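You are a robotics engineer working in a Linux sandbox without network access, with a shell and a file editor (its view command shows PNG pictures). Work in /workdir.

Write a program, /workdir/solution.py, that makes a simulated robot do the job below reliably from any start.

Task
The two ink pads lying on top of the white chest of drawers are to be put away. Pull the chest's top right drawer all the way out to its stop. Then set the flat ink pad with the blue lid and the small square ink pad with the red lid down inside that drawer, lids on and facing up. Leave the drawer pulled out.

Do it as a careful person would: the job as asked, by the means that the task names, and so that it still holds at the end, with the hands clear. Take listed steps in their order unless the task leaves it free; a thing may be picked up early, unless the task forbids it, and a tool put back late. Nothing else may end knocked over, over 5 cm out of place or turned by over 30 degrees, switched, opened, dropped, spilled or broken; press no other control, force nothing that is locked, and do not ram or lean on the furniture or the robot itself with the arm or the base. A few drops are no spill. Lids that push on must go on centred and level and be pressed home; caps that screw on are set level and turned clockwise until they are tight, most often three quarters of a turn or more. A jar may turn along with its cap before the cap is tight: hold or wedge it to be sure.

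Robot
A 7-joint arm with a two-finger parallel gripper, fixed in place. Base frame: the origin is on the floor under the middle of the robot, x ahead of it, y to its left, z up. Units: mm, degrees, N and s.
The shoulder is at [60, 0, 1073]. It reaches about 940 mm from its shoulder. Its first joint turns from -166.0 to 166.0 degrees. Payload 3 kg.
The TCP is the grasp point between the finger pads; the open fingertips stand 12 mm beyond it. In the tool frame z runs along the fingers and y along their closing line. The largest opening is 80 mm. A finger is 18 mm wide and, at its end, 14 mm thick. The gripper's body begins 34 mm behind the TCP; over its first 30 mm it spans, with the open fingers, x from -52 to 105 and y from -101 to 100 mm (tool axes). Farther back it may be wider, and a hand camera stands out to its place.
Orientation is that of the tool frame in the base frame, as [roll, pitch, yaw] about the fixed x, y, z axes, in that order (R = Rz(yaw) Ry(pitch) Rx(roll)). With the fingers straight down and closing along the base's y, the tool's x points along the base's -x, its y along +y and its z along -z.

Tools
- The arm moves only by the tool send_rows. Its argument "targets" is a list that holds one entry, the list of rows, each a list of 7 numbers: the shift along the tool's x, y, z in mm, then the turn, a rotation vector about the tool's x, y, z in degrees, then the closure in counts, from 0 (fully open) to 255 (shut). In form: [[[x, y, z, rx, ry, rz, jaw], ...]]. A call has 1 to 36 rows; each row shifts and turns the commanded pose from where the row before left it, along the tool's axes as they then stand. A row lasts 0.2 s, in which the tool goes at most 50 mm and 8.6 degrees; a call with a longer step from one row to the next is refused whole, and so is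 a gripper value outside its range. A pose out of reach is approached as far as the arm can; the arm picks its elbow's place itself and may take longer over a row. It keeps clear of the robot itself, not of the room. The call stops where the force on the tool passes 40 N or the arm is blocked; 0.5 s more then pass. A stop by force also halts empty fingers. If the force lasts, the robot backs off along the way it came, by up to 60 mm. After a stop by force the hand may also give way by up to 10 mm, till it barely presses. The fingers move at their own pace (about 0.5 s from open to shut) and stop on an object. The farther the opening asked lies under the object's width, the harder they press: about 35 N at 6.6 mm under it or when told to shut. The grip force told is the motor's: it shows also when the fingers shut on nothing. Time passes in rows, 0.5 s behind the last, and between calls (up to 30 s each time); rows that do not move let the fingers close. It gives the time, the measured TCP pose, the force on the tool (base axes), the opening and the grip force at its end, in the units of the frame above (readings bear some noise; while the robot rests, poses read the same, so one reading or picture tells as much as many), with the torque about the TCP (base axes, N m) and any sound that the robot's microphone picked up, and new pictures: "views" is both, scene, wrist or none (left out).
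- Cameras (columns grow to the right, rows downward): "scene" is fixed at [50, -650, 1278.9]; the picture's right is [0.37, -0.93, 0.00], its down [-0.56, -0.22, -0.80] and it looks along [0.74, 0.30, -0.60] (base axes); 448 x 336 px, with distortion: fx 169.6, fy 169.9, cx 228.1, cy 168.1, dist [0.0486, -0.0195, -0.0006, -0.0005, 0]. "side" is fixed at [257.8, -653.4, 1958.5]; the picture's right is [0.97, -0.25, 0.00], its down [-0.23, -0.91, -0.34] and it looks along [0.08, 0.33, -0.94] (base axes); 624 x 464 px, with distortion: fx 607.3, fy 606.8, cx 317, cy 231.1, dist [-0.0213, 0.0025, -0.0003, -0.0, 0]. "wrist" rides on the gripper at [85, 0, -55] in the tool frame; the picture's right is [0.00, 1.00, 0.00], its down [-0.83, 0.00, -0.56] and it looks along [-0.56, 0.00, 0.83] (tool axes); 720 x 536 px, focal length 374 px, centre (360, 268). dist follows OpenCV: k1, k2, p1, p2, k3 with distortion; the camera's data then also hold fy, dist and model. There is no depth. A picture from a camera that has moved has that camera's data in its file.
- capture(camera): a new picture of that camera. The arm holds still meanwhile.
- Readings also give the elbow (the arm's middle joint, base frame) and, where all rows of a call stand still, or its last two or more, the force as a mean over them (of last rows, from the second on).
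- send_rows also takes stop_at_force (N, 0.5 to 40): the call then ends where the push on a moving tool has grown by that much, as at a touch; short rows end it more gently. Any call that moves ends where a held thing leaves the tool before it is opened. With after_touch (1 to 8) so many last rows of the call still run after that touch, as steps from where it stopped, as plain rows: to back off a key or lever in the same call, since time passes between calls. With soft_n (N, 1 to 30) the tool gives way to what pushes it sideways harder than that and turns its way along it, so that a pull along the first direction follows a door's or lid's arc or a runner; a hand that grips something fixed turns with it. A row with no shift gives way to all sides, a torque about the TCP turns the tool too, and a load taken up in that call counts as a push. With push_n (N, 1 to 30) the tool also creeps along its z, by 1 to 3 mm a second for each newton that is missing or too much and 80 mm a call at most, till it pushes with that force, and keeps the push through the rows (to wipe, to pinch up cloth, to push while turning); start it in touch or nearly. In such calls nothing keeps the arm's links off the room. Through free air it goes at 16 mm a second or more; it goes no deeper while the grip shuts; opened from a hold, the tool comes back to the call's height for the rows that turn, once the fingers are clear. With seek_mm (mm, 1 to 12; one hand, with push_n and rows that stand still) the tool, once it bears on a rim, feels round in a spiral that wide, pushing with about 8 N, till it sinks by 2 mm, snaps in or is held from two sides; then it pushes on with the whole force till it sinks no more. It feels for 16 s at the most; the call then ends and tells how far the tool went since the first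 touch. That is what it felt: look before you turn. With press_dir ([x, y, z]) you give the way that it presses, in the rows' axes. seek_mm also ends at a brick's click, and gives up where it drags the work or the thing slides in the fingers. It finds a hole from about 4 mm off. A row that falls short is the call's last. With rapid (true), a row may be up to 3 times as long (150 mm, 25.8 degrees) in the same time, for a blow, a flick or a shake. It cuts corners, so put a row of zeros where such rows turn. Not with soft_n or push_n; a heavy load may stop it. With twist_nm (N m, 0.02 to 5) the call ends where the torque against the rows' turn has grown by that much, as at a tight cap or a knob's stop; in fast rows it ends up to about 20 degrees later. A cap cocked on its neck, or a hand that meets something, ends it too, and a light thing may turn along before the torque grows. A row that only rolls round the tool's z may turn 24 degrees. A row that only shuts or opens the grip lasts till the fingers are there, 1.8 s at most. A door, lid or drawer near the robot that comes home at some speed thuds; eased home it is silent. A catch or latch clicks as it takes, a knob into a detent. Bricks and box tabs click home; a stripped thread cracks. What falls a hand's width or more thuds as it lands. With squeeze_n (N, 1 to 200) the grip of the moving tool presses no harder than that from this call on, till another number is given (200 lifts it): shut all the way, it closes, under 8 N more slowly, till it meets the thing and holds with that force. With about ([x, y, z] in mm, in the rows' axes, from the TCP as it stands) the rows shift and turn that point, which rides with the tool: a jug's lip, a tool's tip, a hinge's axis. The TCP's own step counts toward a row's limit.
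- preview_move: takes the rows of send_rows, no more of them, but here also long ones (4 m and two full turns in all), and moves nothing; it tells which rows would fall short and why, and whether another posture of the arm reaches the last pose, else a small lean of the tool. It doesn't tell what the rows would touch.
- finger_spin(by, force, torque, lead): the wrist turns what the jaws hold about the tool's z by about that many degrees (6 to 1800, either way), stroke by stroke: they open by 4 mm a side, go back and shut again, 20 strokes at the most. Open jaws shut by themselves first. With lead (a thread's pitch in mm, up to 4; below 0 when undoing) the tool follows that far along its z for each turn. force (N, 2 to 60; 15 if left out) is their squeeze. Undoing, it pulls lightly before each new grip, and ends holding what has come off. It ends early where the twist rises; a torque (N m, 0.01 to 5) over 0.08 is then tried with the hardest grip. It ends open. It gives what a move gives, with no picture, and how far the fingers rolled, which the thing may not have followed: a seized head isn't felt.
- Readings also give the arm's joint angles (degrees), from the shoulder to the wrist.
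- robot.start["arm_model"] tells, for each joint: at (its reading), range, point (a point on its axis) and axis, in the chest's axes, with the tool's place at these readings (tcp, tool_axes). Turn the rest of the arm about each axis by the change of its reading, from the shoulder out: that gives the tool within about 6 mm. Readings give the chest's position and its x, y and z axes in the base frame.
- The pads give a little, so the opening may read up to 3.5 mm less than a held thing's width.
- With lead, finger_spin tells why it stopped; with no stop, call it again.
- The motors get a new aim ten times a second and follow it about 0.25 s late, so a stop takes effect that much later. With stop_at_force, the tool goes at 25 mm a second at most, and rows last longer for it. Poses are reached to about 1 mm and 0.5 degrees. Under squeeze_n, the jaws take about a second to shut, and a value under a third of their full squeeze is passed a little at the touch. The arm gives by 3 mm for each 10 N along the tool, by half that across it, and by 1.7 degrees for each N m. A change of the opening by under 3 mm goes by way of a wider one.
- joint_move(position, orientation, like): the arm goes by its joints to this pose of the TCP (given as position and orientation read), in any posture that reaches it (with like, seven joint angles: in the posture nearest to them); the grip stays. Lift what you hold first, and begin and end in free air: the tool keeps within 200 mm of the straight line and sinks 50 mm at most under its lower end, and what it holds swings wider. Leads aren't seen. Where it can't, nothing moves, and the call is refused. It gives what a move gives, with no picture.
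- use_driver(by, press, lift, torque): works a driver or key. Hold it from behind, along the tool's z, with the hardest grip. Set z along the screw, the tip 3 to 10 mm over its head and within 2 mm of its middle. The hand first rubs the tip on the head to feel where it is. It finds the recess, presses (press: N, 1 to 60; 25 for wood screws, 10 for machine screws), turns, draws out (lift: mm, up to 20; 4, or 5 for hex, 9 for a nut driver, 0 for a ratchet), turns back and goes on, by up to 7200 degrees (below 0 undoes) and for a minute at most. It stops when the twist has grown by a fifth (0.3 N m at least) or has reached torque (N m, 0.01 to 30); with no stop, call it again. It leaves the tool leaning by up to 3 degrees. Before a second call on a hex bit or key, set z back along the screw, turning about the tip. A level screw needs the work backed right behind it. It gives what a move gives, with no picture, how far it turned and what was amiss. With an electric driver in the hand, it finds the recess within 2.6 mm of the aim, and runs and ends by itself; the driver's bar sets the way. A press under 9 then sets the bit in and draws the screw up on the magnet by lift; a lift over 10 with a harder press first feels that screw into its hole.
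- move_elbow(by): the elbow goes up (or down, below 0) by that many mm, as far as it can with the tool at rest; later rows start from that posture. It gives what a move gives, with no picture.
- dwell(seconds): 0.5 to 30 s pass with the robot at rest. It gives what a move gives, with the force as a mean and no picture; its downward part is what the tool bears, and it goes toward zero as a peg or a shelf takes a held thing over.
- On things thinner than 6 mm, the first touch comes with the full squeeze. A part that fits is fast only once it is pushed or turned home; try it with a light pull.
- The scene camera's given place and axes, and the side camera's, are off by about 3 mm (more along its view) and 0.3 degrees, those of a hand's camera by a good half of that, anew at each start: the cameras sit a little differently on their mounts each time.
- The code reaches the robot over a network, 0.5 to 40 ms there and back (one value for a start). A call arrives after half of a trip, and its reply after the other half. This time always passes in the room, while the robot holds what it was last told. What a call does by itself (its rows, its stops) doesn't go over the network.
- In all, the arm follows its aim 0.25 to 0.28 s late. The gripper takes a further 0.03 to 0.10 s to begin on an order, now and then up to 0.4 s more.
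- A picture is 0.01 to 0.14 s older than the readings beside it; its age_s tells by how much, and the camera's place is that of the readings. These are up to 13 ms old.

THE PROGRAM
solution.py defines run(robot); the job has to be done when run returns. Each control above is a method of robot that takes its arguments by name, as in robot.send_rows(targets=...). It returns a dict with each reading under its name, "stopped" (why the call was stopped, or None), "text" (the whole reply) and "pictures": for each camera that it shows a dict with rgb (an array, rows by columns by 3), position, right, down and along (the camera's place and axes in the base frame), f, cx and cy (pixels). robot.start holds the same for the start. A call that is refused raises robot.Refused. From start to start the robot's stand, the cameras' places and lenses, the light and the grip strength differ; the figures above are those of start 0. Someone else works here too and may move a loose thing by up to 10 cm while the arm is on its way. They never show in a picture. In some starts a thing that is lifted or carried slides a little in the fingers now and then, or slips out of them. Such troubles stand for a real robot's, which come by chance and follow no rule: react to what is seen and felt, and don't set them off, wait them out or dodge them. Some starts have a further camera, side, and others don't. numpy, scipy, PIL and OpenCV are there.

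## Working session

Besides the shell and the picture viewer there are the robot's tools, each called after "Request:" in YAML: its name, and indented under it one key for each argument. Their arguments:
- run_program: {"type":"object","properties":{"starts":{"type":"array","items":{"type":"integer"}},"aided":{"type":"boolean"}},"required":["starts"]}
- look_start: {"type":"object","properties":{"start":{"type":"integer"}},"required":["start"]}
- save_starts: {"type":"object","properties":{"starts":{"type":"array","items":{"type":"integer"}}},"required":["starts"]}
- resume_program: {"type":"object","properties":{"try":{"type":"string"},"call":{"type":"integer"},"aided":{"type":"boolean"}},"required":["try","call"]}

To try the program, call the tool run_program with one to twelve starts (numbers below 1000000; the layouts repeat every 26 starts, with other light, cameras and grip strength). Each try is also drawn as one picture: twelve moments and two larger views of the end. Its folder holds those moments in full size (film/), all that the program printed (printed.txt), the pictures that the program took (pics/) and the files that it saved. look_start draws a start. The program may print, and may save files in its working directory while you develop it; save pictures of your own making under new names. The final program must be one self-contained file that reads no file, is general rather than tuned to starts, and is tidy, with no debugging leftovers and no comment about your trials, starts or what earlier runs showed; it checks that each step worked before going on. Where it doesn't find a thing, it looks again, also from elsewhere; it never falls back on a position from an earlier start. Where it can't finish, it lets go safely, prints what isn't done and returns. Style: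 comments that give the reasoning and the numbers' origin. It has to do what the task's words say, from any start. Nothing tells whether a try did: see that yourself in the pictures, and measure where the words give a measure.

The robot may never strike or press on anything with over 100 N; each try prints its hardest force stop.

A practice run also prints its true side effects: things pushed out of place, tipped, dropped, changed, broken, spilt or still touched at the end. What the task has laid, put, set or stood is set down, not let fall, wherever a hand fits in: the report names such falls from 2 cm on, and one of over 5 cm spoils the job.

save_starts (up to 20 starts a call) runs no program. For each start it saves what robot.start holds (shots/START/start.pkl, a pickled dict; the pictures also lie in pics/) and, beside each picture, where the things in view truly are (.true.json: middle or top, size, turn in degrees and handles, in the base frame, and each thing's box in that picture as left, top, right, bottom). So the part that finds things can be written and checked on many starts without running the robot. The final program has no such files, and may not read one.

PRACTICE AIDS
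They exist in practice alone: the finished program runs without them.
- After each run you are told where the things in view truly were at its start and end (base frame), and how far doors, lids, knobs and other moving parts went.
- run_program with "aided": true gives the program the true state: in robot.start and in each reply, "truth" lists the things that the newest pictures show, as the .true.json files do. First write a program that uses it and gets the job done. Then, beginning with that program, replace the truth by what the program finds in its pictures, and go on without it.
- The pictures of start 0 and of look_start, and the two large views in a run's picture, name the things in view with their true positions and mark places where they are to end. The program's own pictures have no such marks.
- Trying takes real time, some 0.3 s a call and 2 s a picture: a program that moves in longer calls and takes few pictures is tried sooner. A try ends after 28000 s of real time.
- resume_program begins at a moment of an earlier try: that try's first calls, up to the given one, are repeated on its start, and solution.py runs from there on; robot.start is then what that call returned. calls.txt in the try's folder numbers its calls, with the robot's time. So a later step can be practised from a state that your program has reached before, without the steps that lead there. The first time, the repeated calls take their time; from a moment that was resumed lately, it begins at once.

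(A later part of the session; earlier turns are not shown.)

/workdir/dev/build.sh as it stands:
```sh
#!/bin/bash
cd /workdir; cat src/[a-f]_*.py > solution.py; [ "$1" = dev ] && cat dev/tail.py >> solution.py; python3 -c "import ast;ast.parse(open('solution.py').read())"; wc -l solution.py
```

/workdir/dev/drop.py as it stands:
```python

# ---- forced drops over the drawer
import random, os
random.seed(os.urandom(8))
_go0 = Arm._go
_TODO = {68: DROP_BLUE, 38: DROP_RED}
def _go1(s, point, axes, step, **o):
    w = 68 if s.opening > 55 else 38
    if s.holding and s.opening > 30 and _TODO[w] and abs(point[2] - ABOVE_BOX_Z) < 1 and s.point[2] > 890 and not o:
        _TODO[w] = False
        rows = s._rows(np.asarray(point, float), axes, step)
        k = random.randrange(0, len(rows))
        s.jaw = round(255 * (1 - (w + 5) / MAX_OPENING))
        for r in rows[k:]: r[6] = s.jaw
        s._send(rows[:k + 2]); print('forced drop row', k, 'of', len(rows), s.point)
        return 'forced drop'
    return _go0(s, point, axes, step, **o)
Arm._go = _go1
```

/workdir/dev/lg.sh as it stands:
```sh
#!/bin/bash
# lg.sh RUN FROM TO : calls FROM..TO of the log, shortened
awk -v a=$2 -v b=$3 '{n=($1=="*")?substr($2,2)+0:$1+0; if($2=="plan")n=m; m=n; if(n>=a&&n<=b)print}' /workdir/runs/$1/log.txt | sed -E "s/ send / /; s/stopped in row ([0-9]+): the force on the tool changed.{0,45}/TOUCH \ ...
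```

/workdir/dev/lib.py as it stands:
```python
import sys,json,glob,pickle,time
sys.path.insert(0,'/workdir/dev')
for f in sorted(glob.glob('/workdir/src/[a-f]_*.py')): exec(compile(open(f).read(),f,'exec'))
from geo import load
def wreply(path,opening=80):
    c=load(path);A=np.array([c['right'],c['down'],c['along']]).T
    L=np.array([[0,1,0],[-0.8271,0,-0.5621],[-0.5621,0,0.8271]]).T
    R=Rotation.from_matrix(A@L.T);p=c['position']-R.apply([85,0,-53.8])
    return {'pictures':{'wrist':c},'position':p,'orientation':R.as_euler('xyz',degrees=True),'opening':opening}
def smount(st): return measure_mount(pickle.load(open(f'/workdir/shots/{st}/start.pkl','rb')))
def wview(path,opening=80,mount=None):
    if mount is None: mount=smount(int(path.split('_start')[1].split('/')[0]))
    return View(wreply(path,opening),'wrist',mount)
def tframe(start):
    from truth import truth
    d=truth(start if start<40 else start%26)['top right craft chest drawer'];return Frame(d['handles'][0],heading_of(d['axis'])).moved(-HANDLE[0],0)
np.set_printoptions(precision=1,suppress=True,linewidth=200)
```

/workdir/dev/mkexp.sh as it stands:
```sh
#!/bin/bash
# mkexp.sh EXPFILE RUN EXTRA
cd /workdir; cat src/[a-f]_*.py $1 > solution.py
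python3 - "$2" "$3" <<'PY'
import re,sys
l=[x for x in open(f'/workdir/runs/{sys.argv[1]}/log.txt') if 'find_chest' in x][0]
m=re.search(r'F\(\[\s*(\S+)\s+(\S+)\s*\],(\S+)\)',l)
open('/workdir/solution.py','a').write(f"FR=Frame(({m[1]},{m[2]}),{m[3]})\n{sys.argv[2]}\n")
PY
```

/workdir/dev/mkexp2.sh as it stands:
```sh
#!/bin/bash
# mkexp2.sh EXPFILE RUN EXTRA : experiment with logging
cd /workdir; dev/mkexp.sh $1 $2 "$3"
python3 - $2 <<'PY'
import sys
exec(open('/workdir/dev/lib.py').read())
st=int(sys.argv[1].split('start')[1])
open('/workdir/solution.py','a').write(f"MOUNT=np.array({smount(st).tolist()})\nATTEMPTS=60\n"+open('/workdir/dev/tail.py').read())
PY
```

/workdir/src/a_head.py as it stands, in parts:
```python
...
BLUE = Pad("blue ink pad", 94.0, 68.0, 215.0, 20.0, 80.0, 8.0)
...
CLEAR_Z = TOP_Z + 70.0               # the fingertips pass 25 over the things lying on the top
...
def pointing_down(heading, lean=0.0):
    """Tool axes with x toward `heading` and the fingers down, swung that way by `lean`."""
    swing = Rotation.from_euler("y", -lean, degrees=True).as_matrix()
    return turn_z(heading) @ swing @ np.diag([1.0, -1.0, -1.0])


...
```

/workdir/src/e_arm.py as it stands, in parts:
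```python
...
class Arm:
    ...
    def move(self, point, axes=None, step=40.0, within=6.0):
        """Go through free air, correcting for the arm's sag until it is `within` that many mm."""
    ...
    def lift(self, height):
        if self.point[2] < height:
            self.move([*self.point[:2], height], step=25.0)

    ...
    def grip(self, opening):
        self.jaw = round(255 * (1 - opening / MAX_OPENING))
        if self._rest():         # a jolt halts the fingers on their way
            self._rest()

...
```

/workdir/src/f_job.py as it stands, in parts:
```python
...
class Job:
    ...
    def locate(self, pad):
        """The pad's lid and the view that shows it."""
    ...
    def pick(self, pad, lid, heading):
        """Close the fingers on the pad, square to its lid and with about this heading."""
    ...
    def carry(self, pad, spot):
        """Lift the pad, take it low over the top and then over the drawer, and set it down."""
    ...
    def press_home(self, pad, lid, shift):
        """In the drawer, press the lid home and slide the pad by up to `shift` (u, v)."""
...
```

```bash
cd /workdir && for r in 040_start919 040_start2; do echo $r; grep -E '^\*' runs/$r/log.txt | grep -vE 'fetch|hover|see_drawer|touch_lid|seat_lid|room_beside' | sed -n '6,$p' | cut -c1-170; done; grep -B3 -A2 "held thing" runs/040_start919/log.txt | grep -v '^\*' | sed -E 's/ q\[[^]]*\] e\[[^]]*\]//; s/\[(blue|env)[^]]*\][^]]*\]//g; s/ +/ /g' | cut -c1-250
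cat > dev/mkdrop.sh <<'E'
#!/bin/bash
cd /workdir; dev/build.sh dev; echo "DROP_BLUE, DROP_RED = $1, $2" >> solution.py; cat dev/drop.py >> solution.py
E
chmod +x dev/mkdrop.sh; dev/mkdrop.sh True True
```

```text
040_start919
* @37 locate( blu) -> (Lid([ -57.5 -374.2  880. ],90.1,tilt 0.0) )
* plan -> (90.1 ([ -54. -380.] [ -42. -380.] [ -30. -368.] [ -30. -292.] [ -24. -286.]))
* @47 slide( blu Lid([ -57.5 -374.2  880. ],90.1,tilt 0.0) ([ -54. -380.] [ -42. -380.] [ -30. -368.] [ -30. -292.] [ -24. -286.])) -> None
* @52 locate( blu) -> (Lid([ -23.8 -285.7  880. ],90.1,tilt 0.0) )
* plan -> (90.1 ())
* @54 choose_spot( blu Lid([ -23.8 -285.7  880. ],90.1,tilt 0.0) -1) -> [236. -24.]
* @63 pick( blu Lid([ -23.8 -285.7  880. ],90.1,tilt 0.0) 90.1) -> None
* @65 slippage( blu) -> [-1.4  0.8]
* @70 slippage( blu) -> [-1.9  0.7]
* @72 carry( blu [236. -24.]) -> None
* @77 locate( blu) -> (Lid([235.9 -24.9 719. ],0.5,tilt 0.0) )
* @84 press_home( blu Lid([235.9 -24.9 719. ],0.5,tilt 0.0) (0.0 -52.0)) -> None
* @89 locate( blu) -> (Lid([236.2 -71.6 719. ],0.7,tilt 0.0) )
* @89 put_away( blu) -> True
* @92 locate( red) -> (Lid([ -55.5 -103.8  880. ],0.5,tilt 0.0) )
* plan -> (180.5 ())
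* @94 choose_spot( red Lid([ -55.5 -103.8  880. ],0.5,tilt 0.0) 1) -> [228.  24.]
* @103 pick( red Lid([ -55.5 -103.8  880. ],0.5,tilt 0.0) 180.5) -> None
* @105 slippage( red) -> [0. 0.]
* @107 carry( red [228.  24.]) !! a move was stopped: stopped in row 5: the held thing left the tool; the commanded pose is now the measured one
* @107 let_go() -> None
* @112 locate( red) -> (Lid([-10.5  -6.7 880. ],90.2,tilt 0.0) )
* plan -> (180.2 ())
* @114 choose_spot( red Lid([-10.5  -6.7 880. ],90.2,tilt 0.0) 1) -> [214.  24.]
* @122 pick( red Lid([-10.5  -6.7 880. ],90.2,tilt 0.0) 180.2) -> None
* @124 slippage( red) -> [0. 0.]
* @129 slippage( red) -> [0. 0.]
* @131 carry( red [214.  24.]) -> None
* @135 locate( red) -> (Lid([214.4  24.8 719. ],90.2,tilt 0.0) )
* @141 press_home( red Lid([214.4  24.8 719. ],90.2,tilt 0.0) (0.0 0.0)) -> None
* @147 locate( red) -> (Lid([212.6  24.9 719. ],90.1,tilt 0.0) )
* @147 put_away( red) -> True
* @151 check() -> ()
040_start2
* @37 locate( blu) -> (Lid([ -55.9 -372.7  880. ],90.3,tilt 0.0) )
* plan -> (90.3 ())
* @39 choose_spot( blu Lid([ -55.9 -372.7  880. ],90.3,tilt 0.0) -1) -> [236. -24.]
* @48 pick( blu Lid([ -55.9 -372.7  880. ],90.3,tilt 0.0) 90.3) -> None
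* @50 slippage( blu) -> [-0.   1.7]
* @56 slippage( blu) -> [-0.3  1.6]
* @58 carry( blu [236. -24.]) -> None
* @62 locate( blu) -> (Lid([233.3 -25.3 719. ],0.4,tilt 0.0) )
* @68 press_home( blu Lid([233.3 -25.3 719. ],0.4,tilt 0.0) (0.0 -50.0)) -> None
* @73 locate( blu) -> (Lid([232.5 -73.  719. ],0.5,tilt 0.0) )
* @73 put_away( blu) -> True
* @78 locate( red) -> (Lid([ -54.3 -102.3  880. ],-0.0,tilt 0.0) )
* plan -> (180.0 ())
* @80 choose_spot( red Lid([ -54.3 -102.3  880. ],-0.0,tilt 0.0) 1) -> [218.  24.]
* @88 pick( red Lid([ -54.3 -102.3  880. ],-0.0,tilt 0.0) 180.0) -> None
* @90 slippage( red) -> [0. 0.]
* @92 carry( red [218.  24.]) !! a move was stopped: stopped in row 5: the held thing left the tool; the commanded pose is now the measured one
* @92 let_go() -> None
* @96 locate( red) -> (Lid([-44.4 -57.5 880. ],90.0,tilt 0.0) )
* plan -> (180.0 ())
* @98 choose_spot( red Lid([-44.4 -57.5 880. ],90.0,tilt 0.0) 1) -> [216.  24.]
* @104 pick( red Lid([-44.4 -57.5 880. ],90.0,tilt 0.0) 180.0) !! a finger met something beside the red ink pad
* @104 let_go() -> None
* @108 locate( red) -> (Lid([-44.4 -57.5 880. ],90.0,tilt 0.0) )
* plan -> (90.0 ())
* @110 choose_spot( red Lid([-44.4 -57.5 880. ],90.0,tilt 0.0) 1) -> [214.  24.]
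* @119 pick( red Lid([-44.4 -57.5 880. ],90.0,tilt 0.0) 90.0) -> None
* @121 slippage( red) -> [0. 0.]
* @127 slippage( red) -> [0. 0.]
* @129 carry( red [214.  24.]) -> None
* @134 locate( red) -> (Lid([213.   26.3 719. ],90.0,tilt 0.0) )
* @139 press_home( red Lid([213.   26.3 719. ],90.0,tilt 0.0) (0.0 0.0)) -> None
* @144 locate( red) -> (Lid([211.1  26.5 719. ],89.9,tilt 0.0) )
* @144 put_away( red) -> True
* @147 check() -> ()
105 send 1 {'views': 'wrist'} t188.9 p[ -54.4 -101.8 914. ] F[0.7, 0.6, -0.8] op 37.8 [red [ -54.6 -101.7 908. ] y90 t0] [red lid [ -54.6 -101.7 914. ] y90 t0] 
106 send 1 t189.7 p[ -46.9 -101.3 914.1] F[-0.6, 0.2, -0.6] op 37.8 [red [ -46.9 -101. 908. ] y90 t0] [red lid [ -46.9 -101. 914. ] y90 t0] 
107 send 5 t191.9 p[-45.7 22.7 914.6] F[-0.5, -0.1, 0.5] op 0.0 stopped in row 5: the held thing left the tool; the commanded pose is now the measured one [red [-11.1 -6.8 867. ] y91 t0] [red lid [-11.1 -6.8 874. ] y91 t0] 
108 send 1 t192.7 p[-44.7 23.6 929.1] F[-0.4, 0.0, -0.7] op 0.0 [red [-11.1 -6.8 867. ] y91 t0] [red lid [-11.1 -6.8 874. ] y91 t0] 
1230 solution.py
```

Request:
run_program:
  starts: [4,8,10,11]
  aided: true

```text
start 4: the program ran to its end; ended at 294 s after 162 calls; force stops 0; side effects: none; picture: runs/041_start4/film.png
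truly, at the start (base frame, mm): top right craft chest drawer middle [490.0, -680.0, 735.0], slid to 0.0 (shut 0.0, open 343.0); blue ink pad middle [681.0, -341.0, 867.0], turned -135.0 degrees; red ink cube middle [488.0, -530.0, 867.0], turned -135.0 degrees; red ink cube lid middle [488.0, -530.0, 874.0], turned -135.0 degrees; blue ink pad lid middle [681.0, -341.0, 874.0], turned -135.0 degrees; bundle of envelopes middle [629.0, -516.0, 867.0], turned -131.0 degrees; kitchen scale tare button middle [352.0, -690.0, 879.0], slid to -0.0 (shut 0.0, open 2.0)
truly, at the end (base frame, mm): top right craft chest drawer middle [248.0, -437.0, 735.0], slid to 342.9 (shut 0.0, open 343.0); blue ink pad middle [261.0, -349.0, 707.0], turned -45.0 degrees; top right craft chest drawer inside top [288.0, -477.0, 699.0], turned -135.0 degrees; red ink cube middle [201.0, -426.0, 707.0], turned 45.0 degrees; red ink cube lid middle [201.0, -426.0, 713.0], turned 45.0 degrees; blue ink pad lid middle [261.0, -349.0, 713.0], turned -45.0 degrees; orange ink pad lid middle [235.0, -509.0, 713.0], turned -138.0 degrees; pink ink pad lid middle [322.0, -422.0, 713.0], turned -132.0 degrees; kitchen scale tare button middle [352.0, -690.0, 879.0], slid to -0.0 (shut 0.0, open 2.0); orange ink pad middle [235.0, -509.0, 707.0], turned -138.0 degrees; pink ink pad middle [322.0, -422.0, 707.0], turned -132.0 degrees; purple ink pad lid middle [306.0, -580.0, 713.0], turned -132.0 degrees; brown ink pad lid middle [392.0, -494.0, 713.0], turned -135.0 degrees; purple ink pad middle [306.0, -580.0, 707.0], turned -132.0 degrees; brown ink pad middle [392.0, -494.0, 707.0], turned -135.0 degrees; kitchen scale middle [453.0, -707.0, 869.0], turned -132.0 degrees
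truly, parts that move: top right craft chest drawer slides from 0 (shut) to 343 (open) mm: 0 at the start, 0 to 343 on the way, 342.9 at the end; kitchen scale tare button slides from 0 (shut) to 2 (open) mm: -0 at the start, -0 to -0 on the way, -0 at the end; second right craft chest drawer slides from 0 (shut) to 343 (open) mm: 0 at the start, 0 to 0 on the way, 0 at the end; stamp press lid turns from 0 (shut) to 178 (open) degrees: -0 at the start, -0 to -0 on the way, -0 at the end; top left craft chest drawer slides from 0 (shut) to 343 (open) mm: 0 at the start, 0 to 0 on the way, 0 at the end; third right craft chest drawer slides from 0 (shut) to 343 (open) mm: 0 at the start, 0 to 0 on the way, 0 at the end; spray bottle trigger turns from 0 (shut) to 20 (open) degrees: -0 at the start, -0 to -0 on the way, -0 at the end; second left craft chest drawer slides from 0 (shut) to 343 (open) mm: 0 at the start, 0 to 0 on the way, 0 at the end
forced drop row 5 of 8 [207.7 -21.6 798.6]
Trying again: a move was stopped: forced drop.
forced drop row 0 of 7 [105.1  25.7 872.6]
Trying again: a move was stopped: forced drop.
Going on without it: there is no place where the hand can take the red ink pad.
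Both ink pads lie in the drawer, and the drawer is out at its stop.

start 8: the program ran to its end; ended at 295 s after 164 calls; force stops 0; side effects: ink red was dropped, not set down; ink blue was dropped, not set down; blue ink pad was let fall 7 cm into its place; picture: runs/041_start8/film.png
truly, at the start (base frame, mm): top right craft chest drawer middle [490.0, -680.0, 735.0], slid to 0.0 (shut 0.0, open 343.0); blue ink pad middle [681.0, -341.0, 867.0], turned -135.0 degrees; red ink cube middle [488.0, -530.0, 867.0], turned -135.0 degrees; kitchen scale tare button middle [352.0, -690.0, 879.0], slid to -0.0 (shut 0.0, open 2.0); red ink cube lid middle [488.0, -530.0, 874.0], turned -135.0 degrees; gift box lid middle [46.0, -767.0, 816.0], turned -129.0 degrees
truly, at the end (base frame, mm): top right craft chest drawer middle [248.0, -437.0, 735.0], slid to 342.8 (shut 0.0, open 343.0); blue ink pad middle [259.0, -349.0, 707.0], turned -45.0 degrees; top right craft chest drawer inside top [288.0, -477.0, 699.0], turned -135.0 degrees; red ink cube middle [307.0, -564.0, 726.0], turned -138.0 degrees; blue ink pad lid middle [259.0, -349.0, 713.0], turned -45.0 degrees; orange ink pad lid middle [235.0, -509.0, 713.0], turned -138.0 degrees; pink ink pad lid middle [322.0, -424.0, 713.0], turned -132.0 degrees; kitchen scale tare button middle [352.0, -690.0, 879.0], slid to -0.0 (shut 0.0, open 2.0); orange ink pad middle [235.0, -509.0, 707.0], turned -138.0 degrees; pink ink pad middle [322.0, -424.0, 707.0], turned -132.0 degrees; red ink cube lid middle [307.0, -564.0, 733.0], turned -138.0 degrees; purple ink pad lid middle [306.0, -580.0, 713.0], turned -132.0 degrees; brown ink pad lid middle [392.0, -494.0, 713.0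], turned -135.0 degrees; purple ink pad middle [306.0, -580.0, 707.0], turned -132.0 degrees; brown ink pad middle [392.0, -494.0, 707.0], turned -135.0 degrees; kitchen scale middle [453.0, -707.0, 869.0], turned -132.0 degrees
truly, parts that move: top right craft chest drawer slides from 0 (shut) to 343 (open) mm: 0 at the start, 0 to 343 on the way, 342.8 at the end; kitchen scale tare button slides from 0 (shut) to 2 (open) mm: -0 at the start, -0 to -0 on the way, -0 at the end; second right craft chest drawer slides from 0 (shut) to 343 (open) mm: 0 at the start, 0 to 0 on the way, 0 at the end; stamp press lid turns from 0 (shut) to 178 (open) degrees: -0 at the start, -0 to -0 on the way, -0 at the end; top left craft chest drawer slides from 0 (shut) to 343 (open) mm: 0 at the start, 0 to 0 on the way, 0 at the end; third right craft chest drawer slides from 0 (shut) to 343 (open) mm: 0 at the start, 0 to 0 on the way, 0 at the end; second left craft chest drawer slides from 0 (shut) to 343 (open) mm: 0 at the start, 0 to 0 on the way, 0 at the end
Trying again: a move was stopped: stopped in row 10: the held thing left the tool; the commanded pose is now the measured one.
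forced drop row 7 of 8 [228.2 -22.9 779.8]
Trying again: a move was stopped: forced drop.
forced drop row 0 of 8 [100.7  24.4 882. ]
Trying again: a move was stopped: forced drop.
Going on without it: there is no place where the hand can take the red ink pad.
Going on without it: the red ink pad was not found lying lid up.
Not done: putting the red ink pad away.

start 10: the program ran to its end; ended at 325 s after 183 calls; force stops 0; side effects: none; picture: runs/041_start10/film.png
truly, at the start (base frame, mm): top right craft chest drawer middle [827.0, -84.0, 735.0], slid to 0.0 (shut 0.0, open 343.0); blue ink pad middle [722.0, 290.0, 867.0], turned -90.0 degrees; red ink cube middle [720.0, 20.0, 867.0], turned -90.0 degrees; gift box lid middle [575.0, -460.0, 816.0], turned -84.0 degrees; kitchen scale tare button middle [737.0, -189.0, 879.0], slid to -0.0 (shut 0.0, open 2.0); gift box middle [575.0, -460.0, 800.0], turned -84.0 degrees
truly, at the end (base frame, mm): top right craft chest drawer middle [484.0, -84.0, 735.0], slid to 342.9 (shut 0.0, open 343.0); blue ink pad middle [431.0, -12.0, 707.0], turned 0.0 degrees; top right craft chest drawer inside top [541.0, -84.0, 699.0], turned -90.0 degrees; red ink cube middle [447.0, -110.0, 707.0], turned 90.0 degrees; red ink cube lid middle [447.0, -110.0, 713.0], turned 90.0 degrees; blue ink pad lid middle [431.0, -12.0, 713.0], turned 0.0 degrees; orange ink pad lid middle [526.0, -144.0, 713.0], turned -93.0 degrees; pink ink pad lid middle [526.0, -22.0, 713.0], turned -87.0 degrees; kitchen scale tare button middle [737.0, -189.0, 879.0], slid to -0.0 (shut 0.0, open 2.0); orange ink pad middle [526.0, -144.0, 707.0], turned -93.0 degrees; pink ink pad middle [526.0, -22.0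, 707.0], turned -87.0 degrees; purple ink pad lid middle [626.0, -144.0, 713.0], turned -87.0 degrees; brown ink pad lid middle [626.0, -22.0, 713.0], turned -90.0 degrees; purple ink pad middle [626.0, -144.0, 707.0], turned -87.0 degrees; brown ink pad middle [626.0, -22.0, 707.0], turned -90.0 degrees; kitchen scale middle [820.0, -130.0, 869.0], turned -87.0 degrees
truly, parts that move: top right craft chest drawer slides from 0 (shut) to 343 (open) mm: 0 at the start, 0 to 343 on the way, 342.9 at the end; kitchen scale tare button slides from 0 (shut) to 2 (open) mm: -0 at the start, -0 to -0 on the way, -0 at the end; second right craft chest drawer slides from 0 (shut) to 343 (open) mm: 0 at the start, 0 to 0 on the way, 0 at the end; stamp press lid turns from 0 (shut) to 178 (open) degrees: -0 at the start, -0 to -0 on the way, -0 at the end; top left craft chest drawer slides from 0 (shut) to 343 (open) mm: 0 at the start, 0 to 0 on the way, 0 at the end; third right craft chest drawer slides from 0 (shut) to 343 (open) mm: 0 at the start, 0 to 0 on the way, 0 at the end; second left craft chest drawer slides from 0 (shut) to 343 (open) mm: 0 at the start, 0 to 0 on the way, 0 at the end
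forced drop row 6 of 8 [227.6 -24.9 781.3]
Trying again: a move was stopped: forced drop.
Trying again: the red ink pad is not firm in the fingers.
forced drop row 0 of 8 [100.6  24.6 879.6]
Trying again: a move was stopped: forced drop.
Going on without it: there is no place where the hand can take the red ink pad.
Both ink pads lie in the drawer, and the drawer is out at its stop.

start 11: the program ran to its end; ended at 546 s after 298 calls; force stops 0; side effects: ink red tipped; ink red was dropped, not set down; picture: runs/041_start11/film.png
truly, at the start (base frame, mm): top right craft chest drawer middle [680.0, 561.0, 735.0], slid to 0.0 (shut 0.0, open 343.0); blue ink pad middle [341.0, 752.0, 867.0], turned -45.0 degrees; red ink cube middle [530.0, 559.0, 867.0], turned -45.0 degrees
truly, at the end (base frame, mm): top right craft chest drawer middle [437.0, 319.0, 735.0], slid to 342.4 (shut 0.0, open 343.0); blue ink pad middle [349.0, 333.0, 707.0], turned -135.0 degrees; top right craft chest drawer inside top [478.0, 359.0, 699.0], turned -45.0 degrees; red ink cube middle [432.0, 278.0, 718.0], turned -46.0 degrees; red ink cube lid middle [427.0, 273.0, 718.0], turned -46.0 degrees; blue ink pad lid middle [349.0, 333.0, 713.0], turned -135.0 degrees; pink ink pad lid middle [423.0, 392.0, 713.0], turned -42.0 degrees; orange ink pad lid middle [514.0, 303.0, 713.0], turned -46.0 degrees; kitchen scale tare button middle [690.0, 423.0, 879.0], slid to -0.0 (shut 0.0, open 2.0); pink ink pad middle [423.0, 392.0, 707.0], turned -42.0 degrees; orange ink pad middle [514.0, 303.0, 707.0], turned -46.0 degrees; purple ink pad lid middle [581.0, 376.0, 713.0], turned -42.0 degrees; brown ink pad lid middle [494.0, 463.0, 713.0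], turned -44.0 degrees; purple ink pad middle [581.0, 376.0, 707.0], turned -42.0 degrees; brown ink pad middle [494.0, 463.0, 707.0], turned -44.0 degrees; kitchen scale middle [707.0, 523.0, 869.0], turned -42.0 degrees
truly, parts that move: top right craft chest drawer slides from 0 (shut) to 343 (open) mm: 0 at the start, 0 to 343 on the way, 342.4 at the end; kitchen scale tare button slides from 0 (shut) to 2 (open) mm: -0 at the start, -0 to -0 on the way, -0 at the end; second right craft chest drawer slides from 0 (shut) to 343 (open) mm: 0 at the start, 0 to 0 on the way, 0 at the end; stamp press lid turns from 0 (shut) to 178 (open) degrees: -0 at the start, -0 to -0 on the way, -0 at the end; top left craft chest drawer slides from 0 (shut) to 343 (open) mm: 0 at the start, 0 to 0 on the way, 0 at the end; third right craft chest drawer slides from 0 (shut) to 343 (open) mm: 0 at the start, 0 to 0 on the way, 0 at the end; second left craft chest drawer slides from 0 (shut) to 343 (open) mm: 0 at the start, 0 to 0 on the way, 0 at the end
Trying again: the blue ink pad is not firm in the fingers.
Trying again: the blue ink pad is not firm in the fingers.
forced drop row 1 of 8 [121.7 -24.1 862.9]
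Trying again: a move was stopped: forced drop.
Trying again: the blue ink pad is not firm in the fingers.
Trying again: a move was stopped: stopped in row 2: the held thing left the tool; the commanded pose is now the measured one.
Trying again: the blue ink pad did not come to stand in the fingers.
Trying again: the blue ink pad did not come to stand in the fingers.
Trying again: the blue ink pad is not firm in the fingers.
Trying again: the red ink pad is not firm in the fingers.
forced drop row 5 of 7 [211.5  24.5 779.7]
Trying again: a move was stopped: forced drop.
Going on without it: the red ink pad was not found lying lid up.
Going on without it: the red ink pad was not found lying lid up.
Not done: putting the red ink pad away.
```

```bash
cd /workdir && cat > dev/ev.sh <<'E'
#!/bin/bash
# ev.sh RUN [FROM] : events, with the truth of the pads at each locate
python3 - "$@" <<'PY'
import re,sys
last=''
fr=int(sys.argv[2]) if len(sys.argv)>2 else 36; to=int(sys.argv[3]) if len(sys.argv)>3 else 9999
n=0
for l in open(f'/workdir/runs/{sys.argv[1]}/log.txt'):
    l=re.sub(r' +',' ',l.strip()).replace('[ ','[').replace(' ]',']')
    if l[0]!='*':
        last=l; n=int(l.split()[0])
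        h=re.search(r'\b(pop|snap|thud)',l)
        if h and fr<=n<=to: print('   heard',h[1],'@',n)
        continue
    if not fr<=n<=to or re.search(r'fetch|hover|see_drawer|touch_lid|seat_lid|room_beside|let_go|choose_spot',l): continue
    l=re.sub(r'(pick|slide|press_home)\( (\w+) Lid\([^)]*\)',r'\1(\2',l).replace('; the commanded pose is now the measured one','')
    if 'locate' in l:
        k='blue' if 'blu' in l else 'red'
        m=re.search(r'\['+k+r' lid (\[[^]]*\][^]]*)\]',last); l+='  TRUE '+(m[1] if m else '?')
    print(l[2:190])
PY
E
chmod +x dev/ev.sh; for r in 041_start4 041_start8 041_start10; do echo == $r; dev/ev.sh $r 50; done
```

```text
== 041_start4
@50 pick(blu 90.0) -> None
@52 slippage( blu) -> [-0.1 2.]
   heard thud @ 56
@56 carry( blu [236. -24.]) !! a move was stopped: forced drop
@60 locate( blu) -> (Lid([203.1 -15.3 731.8],1.1,tilt 18.5) )  TRUE [199.1 -15.3 726.] y-179 t16
plan -> (181.1 ())
@72 pick(blu 181.1) -> None
@74 slippage( blu) -> [1.2 0.7]
@76 slippage( blu) -> [1.3 0.8]
@78 carry( blu [236. -24.]) -> None
@82 locate( blu) -> (Lid([236.2 -25.3 719.],179.9,tilt 0.0) )  TRUE [234.4 -25.3 713.] y180 t0
@89 press_home(blu (0.0 -50.0)) -> None
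@94 locate( blu) -> (Lid([235. -72.2 719.],-179.9,tilt 0.0) )  TRUE [233.6 -72.6 713.] y180 t0
@94 put_away( blu) -> True
@99 locate( red) -> (Lid([-54.8 -104.8 880.],-0.3,tilt 0.0) )  TRUE [-54.9 -104.8 874.] y90 t0
plan -> (179.7 ())
@108 pick(red 179.7) -> None
@110 slippage( red) -> [0. 0.]
   heard thud @ 114
@114 carry( red [216. 24.]) !! a move was stopped: forced drop
@118 locate( red) -> (Lid([66.8 18. 743.2],87.8,tilt 10.9) )  TRUE [67.6 18.8 733.] y88 t0
@118 put_away( red) -> False
@121 check() -> ()
@124 locate( red) -> (Lid([68.1 17.8 746.7],179.1,tilt 10.5) )  TRUE [67.6 18.8 733.] y88 t0
plan -> (359.1 ())
@136 pick(red 359.1) -> None
@138 slippage( red) -> [1.7 -0.2]
@143 slippage( red) -> [1.6 0.1]
@145 carry( red [222. 24.]) -> None
@149 locate( red) -> (Lid([225.2 24.5 719.],0.1,tilt 0.0) )  TRUE [223.1 24.2 713.] y-90 t0
@154 press_home(red (0.0 0.0)) -> None
@159 locate( red) -> (Lid([224. 24.6 719.],89.9,tilt 0.0) )  TRUE [221.7 24.3 713.] y-90 t0
@159 put_away( red) -> True
@162 check() -> ()
== 041_start8
@51 carry( blu [236. -24.]) !! a move was stopped: stopped in row 10: the held thing left the tool
@55 locate( blu) -> (Lid([-33.8 -248.1 886.7],119.4,tilt 13.7) )  TRUE [-36.1 -248.1 880.] y120 t9
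plan -> (119.4 ())
@64 pick(blu 119.4) -> None
@66 slippage( blu) -> [-1. -0.1]
   heard thud @ 70
@70 carry( blu [236. -24.]) !! a move was stopped: forced drop
@74 locate( blu) -> (Lid([225.3 -29.3 719.],175.1,tilt 0.0) )  TRUE [223.6 -29.8 713.] y175 t0
plan -> (175.1 ([234. -26.] [234. -20.]))
@81 press_home(blu [8.7 9.3]) -> None
@86 locate( blu) -> (Lid([233.4 -19.8 719.],175.0,tilt 0.0) )  TRUE [231.3 -20.6 713.] y175 t0
plan -> (175.0 ())
@97 pick(blu 175.0) -> None
@99 slippage( blu) -> [-0.2 0.5]
@103 slippage( blu) -> [-0.1 0.4]
@105 carry( blu [236. -24.]) -> None
@109 locate( blu) -> (Lid([236.5 -23.6 719.],0.1,tilt 0.0) )  TRUE [234.9 -24.1 713.] y180 t0
@116 press_home(blu (0.0 -52.0)) -> None
@121 locate( blu) -> (Lid([236.1 -70.8 719.],0.4,tilt 0.0) )  TRUE [234.8 -70.8 713.] y180 t0
@121 put_away( blu) -> True
@125 locate( red) -> (Lid([-54.4 -104. 880.],179.6,tilt 0.0) )  TRUE [-55.1 -104.6 874.] y90 t0
plan -> (179.6 ())
@135 pick(red 179.6) -> None
@137 slippage( red) -> [0. 0.]
   heard thud @ 141
@141 carry( red [226. 24.]) !! a move was stopped: forced drop
@145 locate( red) -> (Lid([49.9 47.5 739.7],87.5,tilt 2.9) )  TRUE [48.9 47.4 733.] y87 t0
@145 put_away( red) -> False
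@148 check() -> ()
@162 locate( red) !! the red ink pad was not found lying lid up  TRUE [48.9 47.4 733.] y87 t0
@162 put_away( red) -> False
@164 check() -> ()
== 041_start10
@53 carry( blu [236. -24.]) !! a move was stopped: forced drop
@58 locate( blu) -> (Lid([213.1 -21.9 732.9],176.9,tilt 18.0) )  TRUE [211. -21.9 724.] y177 t13
plan -> (176.9 ())
@70 pick(blu 176.9) -> None
@72 slippage( blu) -> [0.5 0.8]
@75 slippage( blu) -> [0.5 0.7]
@77 carry( blu [236. -24.]) -> None
@81 locate( blu) -> (Lid([234. -25.9 719.],0.5,tilt 0.0) )  TRUE [234. -26. 713.] y180 t0
@88 press_home(blu (0.0 -50.0)) -> None
@93 locate( blu) -> (Lid([233.1 -73.8 719.],-179.3,tilt 0.0) )  TRUE [232.7 -73. 713.] y180 t0
@93 put_away( blu) -> True
@97 locate( red) -> (Lid([-56.7 -103.6 880.],90.3,tilt 0.0) )  TRUE [-56.4 -103.7 874.] y90 t0
plan -> (180.3 ())
@108 pick(red 180.3) -> None
@110 slippage( red) -> [0. 40.]
@110 carry( red [214. 24.]) !! the red ink pad is not firm in the fingers
@114 locate( red) -> (Lid([-57.1 -105.1 880.],89.9,tilt 0.0) )  TRUE [-56.4 -104.7 874.] y90 t0
plan -> (179.9 ())
@125 pick(red 179.9) -> None
@127 slippage( red) -> [-2.4 2.3]
   heard thud @ 131
@131 carry( red [224. 24.]) !! a move was stopped: forced drop
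@135 locate( red) -> (Lid([57. 23.1 743.6],0.0,tilt 9.4) )  TRUE [59.2 23.8 733.] y90 t0
@135 put_away( red) -> False
@137 check() -> ()
@140 locate( red) -> (Lid([68.8 24.1 741.7],3.3,tilt 40.0) )  TRUE [59.2 23.8 733.] y90 t0
plan -> (3.3 ())
@153 pick(red 3.3) -> None
@155 slippage( red) -> [0. 0.]
@161 slippage( red) -> [0. 0.]
@163 carry( red [218. 24.]) -> None
@168 locate( red) -> (Lid([218.5 24.1 719.],89.9,tilt 0.0) )  TRUE [218.2 24.1 713.] y-90 t0
@174 press_home(red (0.0 0.0)) -> None
@179 locate( red) -> (Lid([217.5 24.3 719.],-0.8,tilt 0.0) )  TRUE [217.2 25.1 713.] y-90 t0
@179 put_away( red) -> True
@183 check() -> ()
```

```bash
cd /workdir && dev/ev.sh 041_start11 50
```

```text
@59 pick(blu 90.1) -> None
@61 slippage( blu) -> [9.4 38.2]
@61 carry( blu [236. -24.]) !! the blue ink pad is not firm in the fingers
@66 locate( blu) -> (Lid([-42.8 -369.6 880.],86.8,tilt 0.0) )  TRUE [-43.4 -369.7 874.] y87 t0
plan -> (86.8 ())
@76 pick(blu 86.8) -> None
@78 slippage( blu) -> [0.3 39.6]
@78 carry( blu [236. -24.]) !! the blue ink pad is not firm in the fingers
@82 locate( blu) -> (Lid([-46.3 -368.7 880.],83.0,tilt 0.0) )  TRUE [-46.9 -369. 874.] y83 t0
plan -> (83.0 ())
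@91 pick(blu 83.0) -> None
@93 slippage( blu) -> [-1.2 1.3]
   heard thud @ 97
@97 carry( blu [236. -24.]) !! a move was stopped: forced drop
@102 locate( blu) -> (Lid([100.8 -22.5 740.],0.3,tilt 2.5) )  TRUE [98.8 -22.9 733.] y-180 t0
plan -> (0.3 ())
@115 pick(blu 0.3) -> None
@117 slippage( blu) -> [1.1 40.7]
@117 carry( blu [236. -24.]) !! the blue ink pad is not firm in the fingers
@122 locate( blu) -> (Lid([104.5 -20.6 742.3],179.4,tilt 4.4) )  TRUE [103. -21.5 733.] y179 t0
plan -> (359.4 ())
@132 pick(blu 359.4) -> None
@133 carry( blu [236. -24.]) !! a move was stopped: stopped in row 2: the held thing left the tool
@137 locate( blu) -> (Lid([104.1 -19.6 742.4],179.4,tilt 4.5) )  TRUE [102.3 -20.8 733.] y179 t0
plan -> (359.4 ())
@148 pick(blu 359.4) -> None
@150 slippage( blu) -> [-0.1 1.5]
@154 slippage( blu) -> [0.2 1.5]
@155 carry( blu [236. -24.]) !! the blue ink pad did not come to stand in the fingers
@160 locate( blu) -> (Lid([237.4 -26.4 719.],1.0,tilt 0.0) )  TRUE [235.2 -26.2 713.] y1 t0
plan -> (181.0 ())
@171 pick(blu 181.0) -> None
@173 slippage( blu) -> [1.3 1.1]
@176 slippage( blu) -> [1.2 0.7]
@177 carry( blu [236. -24.]) !! the blue ink pad did not come to stand in the fingers
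@181 locate( blu) -> (Lid([236.6 -23.1 719.],179.9,tilt 0.0) )  TRUE [234.5 -24.1 713.] y0 t0
plan -> (179.9 ())
@192 pick(blu 179.9) -> None
@194 slippage( blu) -> [-0.2 32.7]
@194 carry( blu [236. -24.]) !! the blue ink pad is not firm in the fingers
@199 locate( blu) -> (Lid([239.1 -25.4 719.],2.8,tilt 0.0) )  TRUE [236.6 -26.2 713.] y3 t0
plan -> (182.8 ())
@210 pick(blu 182.8) -> None
@212 slippage( blu) -> [0.2 1.2]
@214 slippage( blu) -> [0.3 0.9]
@216 carry( blu [236. -24.]) -> None
@220 locate( blu) -> (Lid([235.7 -24.2 719.],0.1,tilt 0.0) )  TRUE [233.8 -24.8 713.] y0 t0
@227 press_home(blu (0.0 -52.0)) -> None
@232 locate( blu) -> (Lid([235. -72.3 719.],-179.7,tilt 0.0) )  TRUE [233.2 -72.2 713.] y0 t0
@232 put_away( blu) -> True
@235 locate( red) -> (Lid([-53.7 -103.7 880.],90.5,tilt 0.0) )  TRUE [-54.5 -104.6 874.] y90 t0
plan -> (180.5 ())
@245 pick(red 180.5) -> None
@247 slippage( red) -> [6.7 29.5]
@247 carry( red [218. 24.]) !! the red ink pad is not firm in the fingers
@251 locate( red) -> (Lid([-54.9 -99.9 880.],90.5,tilt 0.0) )  TRUE [-55.9 -100.3 874.] y90 t0
plan -> (180.5 ())
@261 pick(red 180.5) -> None
@263 slippage( red) -> [0. 0.]
   heard thud @ 267
@267 carry( red [212. 24.]) !! a move was stopped: forced drop
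@277 survey() -> None F([565.2 446.4],224.88)
@283 locate( red) !! the red ink pad was not found lying lid up  TRUE ?
@283 put_away( red) -> False
@285 check() -> (red)
@290 survey() -> None F([565.2 446.4],224.88)
@296 locate( red) !! the red ink pad was not found lying lid up  TRUE ?
@296 put_away( red) -> False
@298 check() -> (red)
```

```bash
cd /workdir && S='s/ q\[[^]]*\] e\[[^]]*\]//; s/\[(red|env|blue lid)[^]]*\][^]]*\]//g; s/; the commanded.*one//'; dev/lg.sh 041_start11 56 61 "$S" | grep -v '^\*'; echo; dev/lg.sh 041_start11 73 78 "$S" | grep -v '^\*'; echo; dev/lg.sh 041_start11 153 155 "$S" | grep -v '^\*';  dev/lg.sh 041_start11 175 177 "$S" | grep -v '^\*'; echo; dev/lg.sh 041_start8 97 106 "$S" | grep -v '^\*'
```

```text
56 1 t112.4 p[ -42.1 -373.7 899.1] F[0.4, -0.3, -0.8] op 80.0 [blue [ -42.7 -380.3 867. ] y90 t0]    
57 11 {'stop_at_force': 3.0} t115.4 p[ -42.1 -372.7 872.4] F[-0.4, -0.6, 0.3] op 80.0 TOUCH 11 blue [ -42.7 -380.3 867. ] y90 t0]    
58 1 t116.2 p[ -42.2 -372.7 873.5] F[0.3, 0.5, 1.6] op 80.0 [blue [ -42.7 -380.3 867. ] y90 t0]    
59 1 t117.1 p[ -41.7 -372.6 873.9] F[-0.1, -0.7, 1.4] op 67.9 [blue [ -41.9 -381. 868. ] y90 t0]    
60 2 t118.2 p[ -41.4 -372.7 913.9] F[-0.5, 0.1, -0.7] op 68.1 [blue [ -41.2 -380.3 900. ] y90 t5]    
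61 1 look t119.6 p[ -41.1 -372.5 913.1] F[-0.5, 0.7, -0.4] op 0.0 stopped in row 1: the held thing left the tool [blue [ -43.4 -369.7 867. ] y87 t0]    

73 1 t143.1 p[ -42.5 -362.6 899.9] F[-0.8, -0.4, 0.4] op 79.6 [blue [ -43.4 -369.7 867. ] y87 t0]    
74 11 {'stop_at_force': 3.0} t146.0 p[ -42.6 -362.7 872.2] F[-0.3, -1.0, 0.8] op 79.7 TOUCH 11 blue [ -43.4 -369.7 867. ] y87 t0]    
75 1 t146.7 p[ -42.7 -362.5 873.2] F[0.0, 0.5, -0.7] op 79.6 [blue [ -43.4 -369.7 867. ] y87 t0]    
76 1 t148.2 p[ -43.7 -363.1 873.1] F[-0.2, 0.8, -0.8] op 67.7 [blue [ -44.1 -370.4 868. ] y87 t0]    
77 2 t149.3 p[ -42.9 -363. 913.7] F[0.6, -0.1, 1.2] op 46.1 [blue [ -46.9 -369. 867. ] y83 t0]    
78 1 look t150.2 p[ -43. -363.1 912.8] F[-0.3, 0.5, -0.3] op 0.0 stopped in row 1: the held thing left the tool [blue [ -46.9 -369. 867. ] y83 t0]    

153 3 t284.7 p[228.6 -24.5 780.7] F[0.3, 0.7, 0.1] op 67.6 [blue [235.2 -24.8 775. ] y1 t3]   
154 1 look t285.4 p[228.7 -24.3 779.7] F[0.5, -0.1, -0.5] op 67.6 [blue [235.9 -24.1 774. ] y1 t3]    
155 25 {'stop_at_force': 3.0} t289.8 p[228.1 -23.3 731.4] F[-0.8, -0.5, 1.4] op 0.1 TOUCH 19 blue [235.2 -26.2 707. ] y1 t0]    
175 1 t324.9 p[228.7 -23.3 780.8] F[-0.1, 0.4, -0.5] op 67.6 [blue [233.8 -23.4 775. ] y0 t0]    
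176 1 look t325.6 p[228.7 -23.4 780.5] F[-0.3, 0.5, -0.7] op 67.6 [blue [233.8 -23.4 774. ] y0 t0]    
177 25 {'stop_at_force': 3.0} t328.1 p[228.9 -23.2 757.9] F[-0.2, 0.2, 0.8] op 0.0 stopped in row 10: the held thing left the tool; the commanded pose is now the measured on [blue [234.5 -24.1 707. ] y0 t0]    

97 1 t181.0 p[224.5 -19. 713. ] F[-0.1, -0.3, 0.1] op 67.5 [blue [231.3 -19.2 707. ] y175 t0]   
98 2 t181.9 p[224.4 -19.3 753.8] F[-0.1, -0.4, -1.0] op 67.5 [blue [231.3 -20.6 748. ] y175 t0]   
99 1 look t182.6 p[224.3 -19.3 753.8] F[0.4, 0.2, 0.2] op 67.5 [blue [230.6 -19.9 748. ] y175 t0]   
100 5 t184.2 p[223.5 -19.3 859.6] F[-0.2, 0.3, -0.6] op 67.5 [blue [230.6 -19.9 854. ] y175 t0]   
101 1 t184.9 p[228.6 -23.1 859.4] F[0.6, 0.6, -1.6] op 67.5 [blue [235.6 -23.4 853. ] y180 t0]   
102 3 t186.1 p[228.5 -24.1 779.7] F[-0.7, 0.1, -0.7] op 67.5 [blue [234.9 -24.1 774. ] y180 t0]   
103 1 look t186.8 p[228.3 -24.4 779.4] F[0.4, -1.0, 0.2] op 67.5 [blue [234.9 -24.1 773. ] y180 t0]   
104 25 {'stop_at_force': 3.0} t192.3 p[227.7 -24. 713.1] F[0.0, 0.6, -1.5] op 67.5 TOUCH 25 blue [234.9 -24.1 707. ] y180 t0]   
105 1 t193.2 p[227.7 -23.9 713.1] F[0.5, 0.2, 0.4] op 80.0 [blue [234.9 -24.1 707. ] y180 t0]   
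106 9 t195.6 p[227.4 -23.8 930. ] F[0.2, -0.6, 1.0] op 80.0 [blue [234.9 -24.1 707. ] y180 t0]   
```

```bash
cd /workdir && grep -nE "^\* .*(pick|slippage|carry)" runs/041_start4/log.txt | head -4 | cut -c1-100; cat > dev/exp10.py <<'E'

def measure_mount(reply): return None
def run(robot):
    job = Job(robot); arm = job.arm; arm.frame = FR; job.travel = 346.0; arm.mount = MOUNT; arm.jaw = 255
    pad = BLUE
    arm.move([-46, -24, 913], pointing_down(180)); arm.move([59, -24, 913]); arm.move([226, -18, 782], within=2)
    arm.grip(73); print('dropped', arm.reply.get('heard'))
    job.last_seen[pad] = arm.point
    lid, view = job.locate(pad)
    if SLIDE:
        job.press_home(pad, lid, (0, 5.)); lid, view = job.locate(pad)
    job.pick(pad, lid, 180)
    arm.lift(HEIGHT)
    job.carry(pad, np.array([236., -24]))
    if ASIDE:
        lid, view = job.locate(pad); job.press_home(pad, lid, (0, -50.))
    arm.lift(CLEAR_Z)
E
dev/mkexp2.sh dev/exp10.py 041_start4 "SLIDE, HEIGHT, ASIDE = False, 730, True"
```

```text
64:* @50 pick( blu Lid([ -57.3 -374.8  880. ],90.0,tilt 0.0) 90.0) -> None
67:* @52 slippage( blu) -> [-0.1  2. ]
72:* @56 carry( blu [236. -24.]) !! a move was stopped: forced drop
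96:* @72 pick( blu Lid([203.1 -15.3 731.8],1.1,tilt 18.5) 181.1) -> None
```

Request:
resume_program:
  try: "041_start4"
  call: 53
  aided: true

```text
start 4: the program ran to its end; ended at 160 s after 38 calls; force stops 0; side effects: none; picture: runs/042_start4/film.png
truly, at the start (base frame, mm): top right craft chest drawer middle [490.0, -680.0, 735.0], slid to 0.0 (shut 0.0, open 343.0); blue ink pad middle [681.0, -341.0, 867.0], turned -135.0 degrees; red ink cube middle [488.0, -530.0, 867.0], turned -135.0 degrees; red ink cube lid middle [488.0, -530.0, 874.0], turned -135.0 degrees; blue ink pad lid middle [681.0, -341.0, 874.0], turned -135.0 degrees; bundle of envelopes middle [629.0, -516.0, 867.0], turned -131.0 degrees; kitchen scale tare button middle [352.0, -690.0, 879.0], slid to -0.0 (shut 0.0, open 2.0)
truly, at the end (base frame, mm): top right craft chest drawer middle [248.0, -437.0, 735.0], slid to 342.9 (shut 0.0, open 343.0); blue ink pad middle [262.0, -349.0, 707.0], turned -44.0 degrees; top right craft chest drawer inside top [288.0, -477.0, 699.0], turned -135.0 degrees; red ink cube middle [488.0, -530.0, 867.0], turned -135.0 degrees; blue ink pad lid middle [262.0, -349.0, 713.0], turned -44.0 degrees; pink ink pad lid middle [321.0, -423.0, 713.0], turned -132.0 degrees; orange ink pad lid middle [235.0, -509.0, 713.0], turned -138.0 degrees; orange ink pad middle [235.0, -509.0, 707.0], turned -138.0 degrees; brown ink pad lid middle [392.0, -494.0, 713.0], turned -135.0 degrees; purple ink pad lid middle [306.0, -580.0, 713.0], turned -132.0 degrees; red ink cube lid middle [488.0, -530.0, 874.0], turned -135.0 degrees; kitchen scale tare button middle [352.0, -690.0, 879.0], slid to -0.0 (shut 0.0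, open 2.0); kitchen scale middle [453.0, -707.0, 869.0], turned -132.0 degrees; bundle of envelopes middle [629.0, -516.0, 867.0], turned -131.0 degrees; gift box lid middle [46.0, -767.0, 816.0], turned -129.0 degrees
truly, parts that move: top right craft chest drawer slides from 0 (shut) to 343 (open) mm: 0 at the start, 0 to 343 on the way, 342.9 at the end; kitchen scale tare button slides from 0 (shut) to 2 (open) mm: -0 at the start, -0 to -0 on the way, -0 at the end; second right craft chest drawer slides from 0 (shut) to 343 (open) mm: 0 at the start, 0 to 0 on the way, 0 at the end; stamp press lid turns from 0 (shut) to 178 (open) degrees: -0 at the start, -0 to -0 on the way, -0 at the end; top left craft chest drawer slides from 0 (shut) to 343 (open) mm: 0 at the start, 0 to 0 on the way, 0 at the end; third right craft chest drawer slides from 0 (shut) to 343 (open) mm: 0 at the start, 0 to 0 on the way, 0 at the end; spray bottle trigger turns from 0 (shut) to 20 (open) degrees: -0 at the start, -0 to -0 on the way, -0 at the end; second left craft chest drawer slides from 0 (shut) to 343 (open) mm: 0 at the start, 0 to 0 on the way, 0 at the end
dropped None
```

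```bash
cd /workdir; S='s/ q\[[^]]*\] e\[[^]]*\]//; s/\[(red|env|blue lid)[^]]*\][^]]*\]//g; s/; the commanded.*one//'; dev/lg.sh 042_start4 1 7 "$S" | grep -v '^\*'; echo; dev/lg.sh 041_start8 67 82 "$S" | grep -v '^\*'; dev/mkexp2.sh dev/exp10.py 041_start4 "SLIDE, HEIGHT, ASIDE = True, 730, True"
```

```text
1 12 t105.8 p[-47.1 -24.5 913.7] F[-0.7, 0.0, -0.6] op 67.7 [blue [-38.6 -24.9 906. ] y180 t0]    
2 3 t107.0 p[ 59.2 -22.6 913.6] F[-0.6, 0.6, -0.7] op 67.7 [blue [ 68.2 -22.9 906. ] y180 t0]    
3 6 t109.0 p[229.6 -19.2 783.3] F[-0.3, -0.3, -1.4] op 67.7 [blue [237.9 -18.9 776. ] y180 t0]    
4 1 t109.7 p[225.5 -17.2 780.7] F[0.2, -0.5, -0.3] op 67.7 [blue [233.7 -17.5 774. ] y180 t0]    
5 1 t110.7 p[224.8 -16.8 781.1] F[0.3, 0.9, 0.0] op 73.4 [blue [240. -15.4 707. ] y180 t0]    
6 6 t112.4 p[222.6 -17.5 931.4] F[-0.3, -0.5, -0.2] op 73.4 [blue [240. -15.4 707. ] y180 t0]    
7 1 t113.4 p[222.8 -17. 931.2] F[0.0, -0.3, -0.4] op 79.3 [blue [240. -15.4 707. ] y180 t0]    

67 2 t126.8 p[ -45.3 -242.3 921.4] F[0.1, -0.3, 0.1] op 67.3 [blue [ -41. -250.3 915. ] y121 t2]   
68 8 t129.0 p[-44.6 -22. 922.4] F[-0.7, -0.5, -0.2] op 67.4 [blue [-36. -21.9 916. ] y179 t1]   
69 4 t130.3 p[ 58.9 -25.7 920.8] F[-0.4, 0.2, -0.8] op 67.4 [blue [ 67.3 -26.2 914. ] y180 t1]   
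70 8 t132.9 p[228.2 -22.9 779.8] F[0.6, -0.2, 0.5] op 73.4 thud [blue [223.6 -29.8 707. ] y175 t0]   
71 7 t134.8 p[227.9 -22.2 930.6] F[0.4, -0.5, -0.3] op 73.4 [blue [223.6 -29.8 707. ] y175 t0]   
72 1 t135.7 p[227.9 -22.3 930.7] F[0.7, -0.7, 0.3] op 80.1 [blue [223.6 -29.8 707. ] y175 t0]   
73 1 t136.5 p[208.4 1.6 929.6] F[-0.2, -1.4, 0.8] op 80.1 [blue [223.6 -29.8 707. ] y175 t0]   
74 1 look t137.2 p[208.8 1.4 929.6] F[0.5, -0.4, -0.9] op 80.1 [blue [223.6 -29.8 707. ] y175 t0]   
75 1 t138.2 p[226. -25.4 929.6] F[0.4, 0.5, 0.5] op 80.1 [blue [223.6 -29.8 707. ] y175 t0]   
76 1 t139.5 p[225.9 -25.5 929.6] F[0.6, 0.1, 0.6] op 0.1 [blue [223.6 -29.8 707. ] y175 t0]   
77 8 t141.7 p[224.2 -26.6 779. ] F[-0.7, -0.2, 1.1] op 0.1 [blue [223.6 -29.8 707. ] y175 t0]   
78 1 t142.4 p[225.9 -25.3 780.6] F[-0.1, 0.0, 0.3] op 0.1 [blue [223.6 -29.8 707. ] y175 t0]   
79 19 {'stop_at_force': 3.0} t146.6 p[224.3 -24.5 731.4] F[-0.2, 0.0, 1.2] op 0.1 TOUCH 18 blue [222.8 -29.1 707. ] y175 t0]   
80 4 {'push_n': 20.0} t147.9 p[223.8 -24.2 731. ] F[-0.8, 2.6, 19.8] op 0.1 [blue [222.1 -28.4 707. ] y175 t0]   
81 4 {'push_n': 5.0} t149.2 p[232.7 -16. 731.1] F[1.1, 0.8, 6.2] op 0.1 [blue [231.3 -20.6 707. ] y175 t0]   
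82 8 t151.3 p[232.9 -16.5 928. ] F[-0.4, 0.0, -0.7] op 0.1 [blue [231.3 -20.6 707. ] y175 t0]   
```

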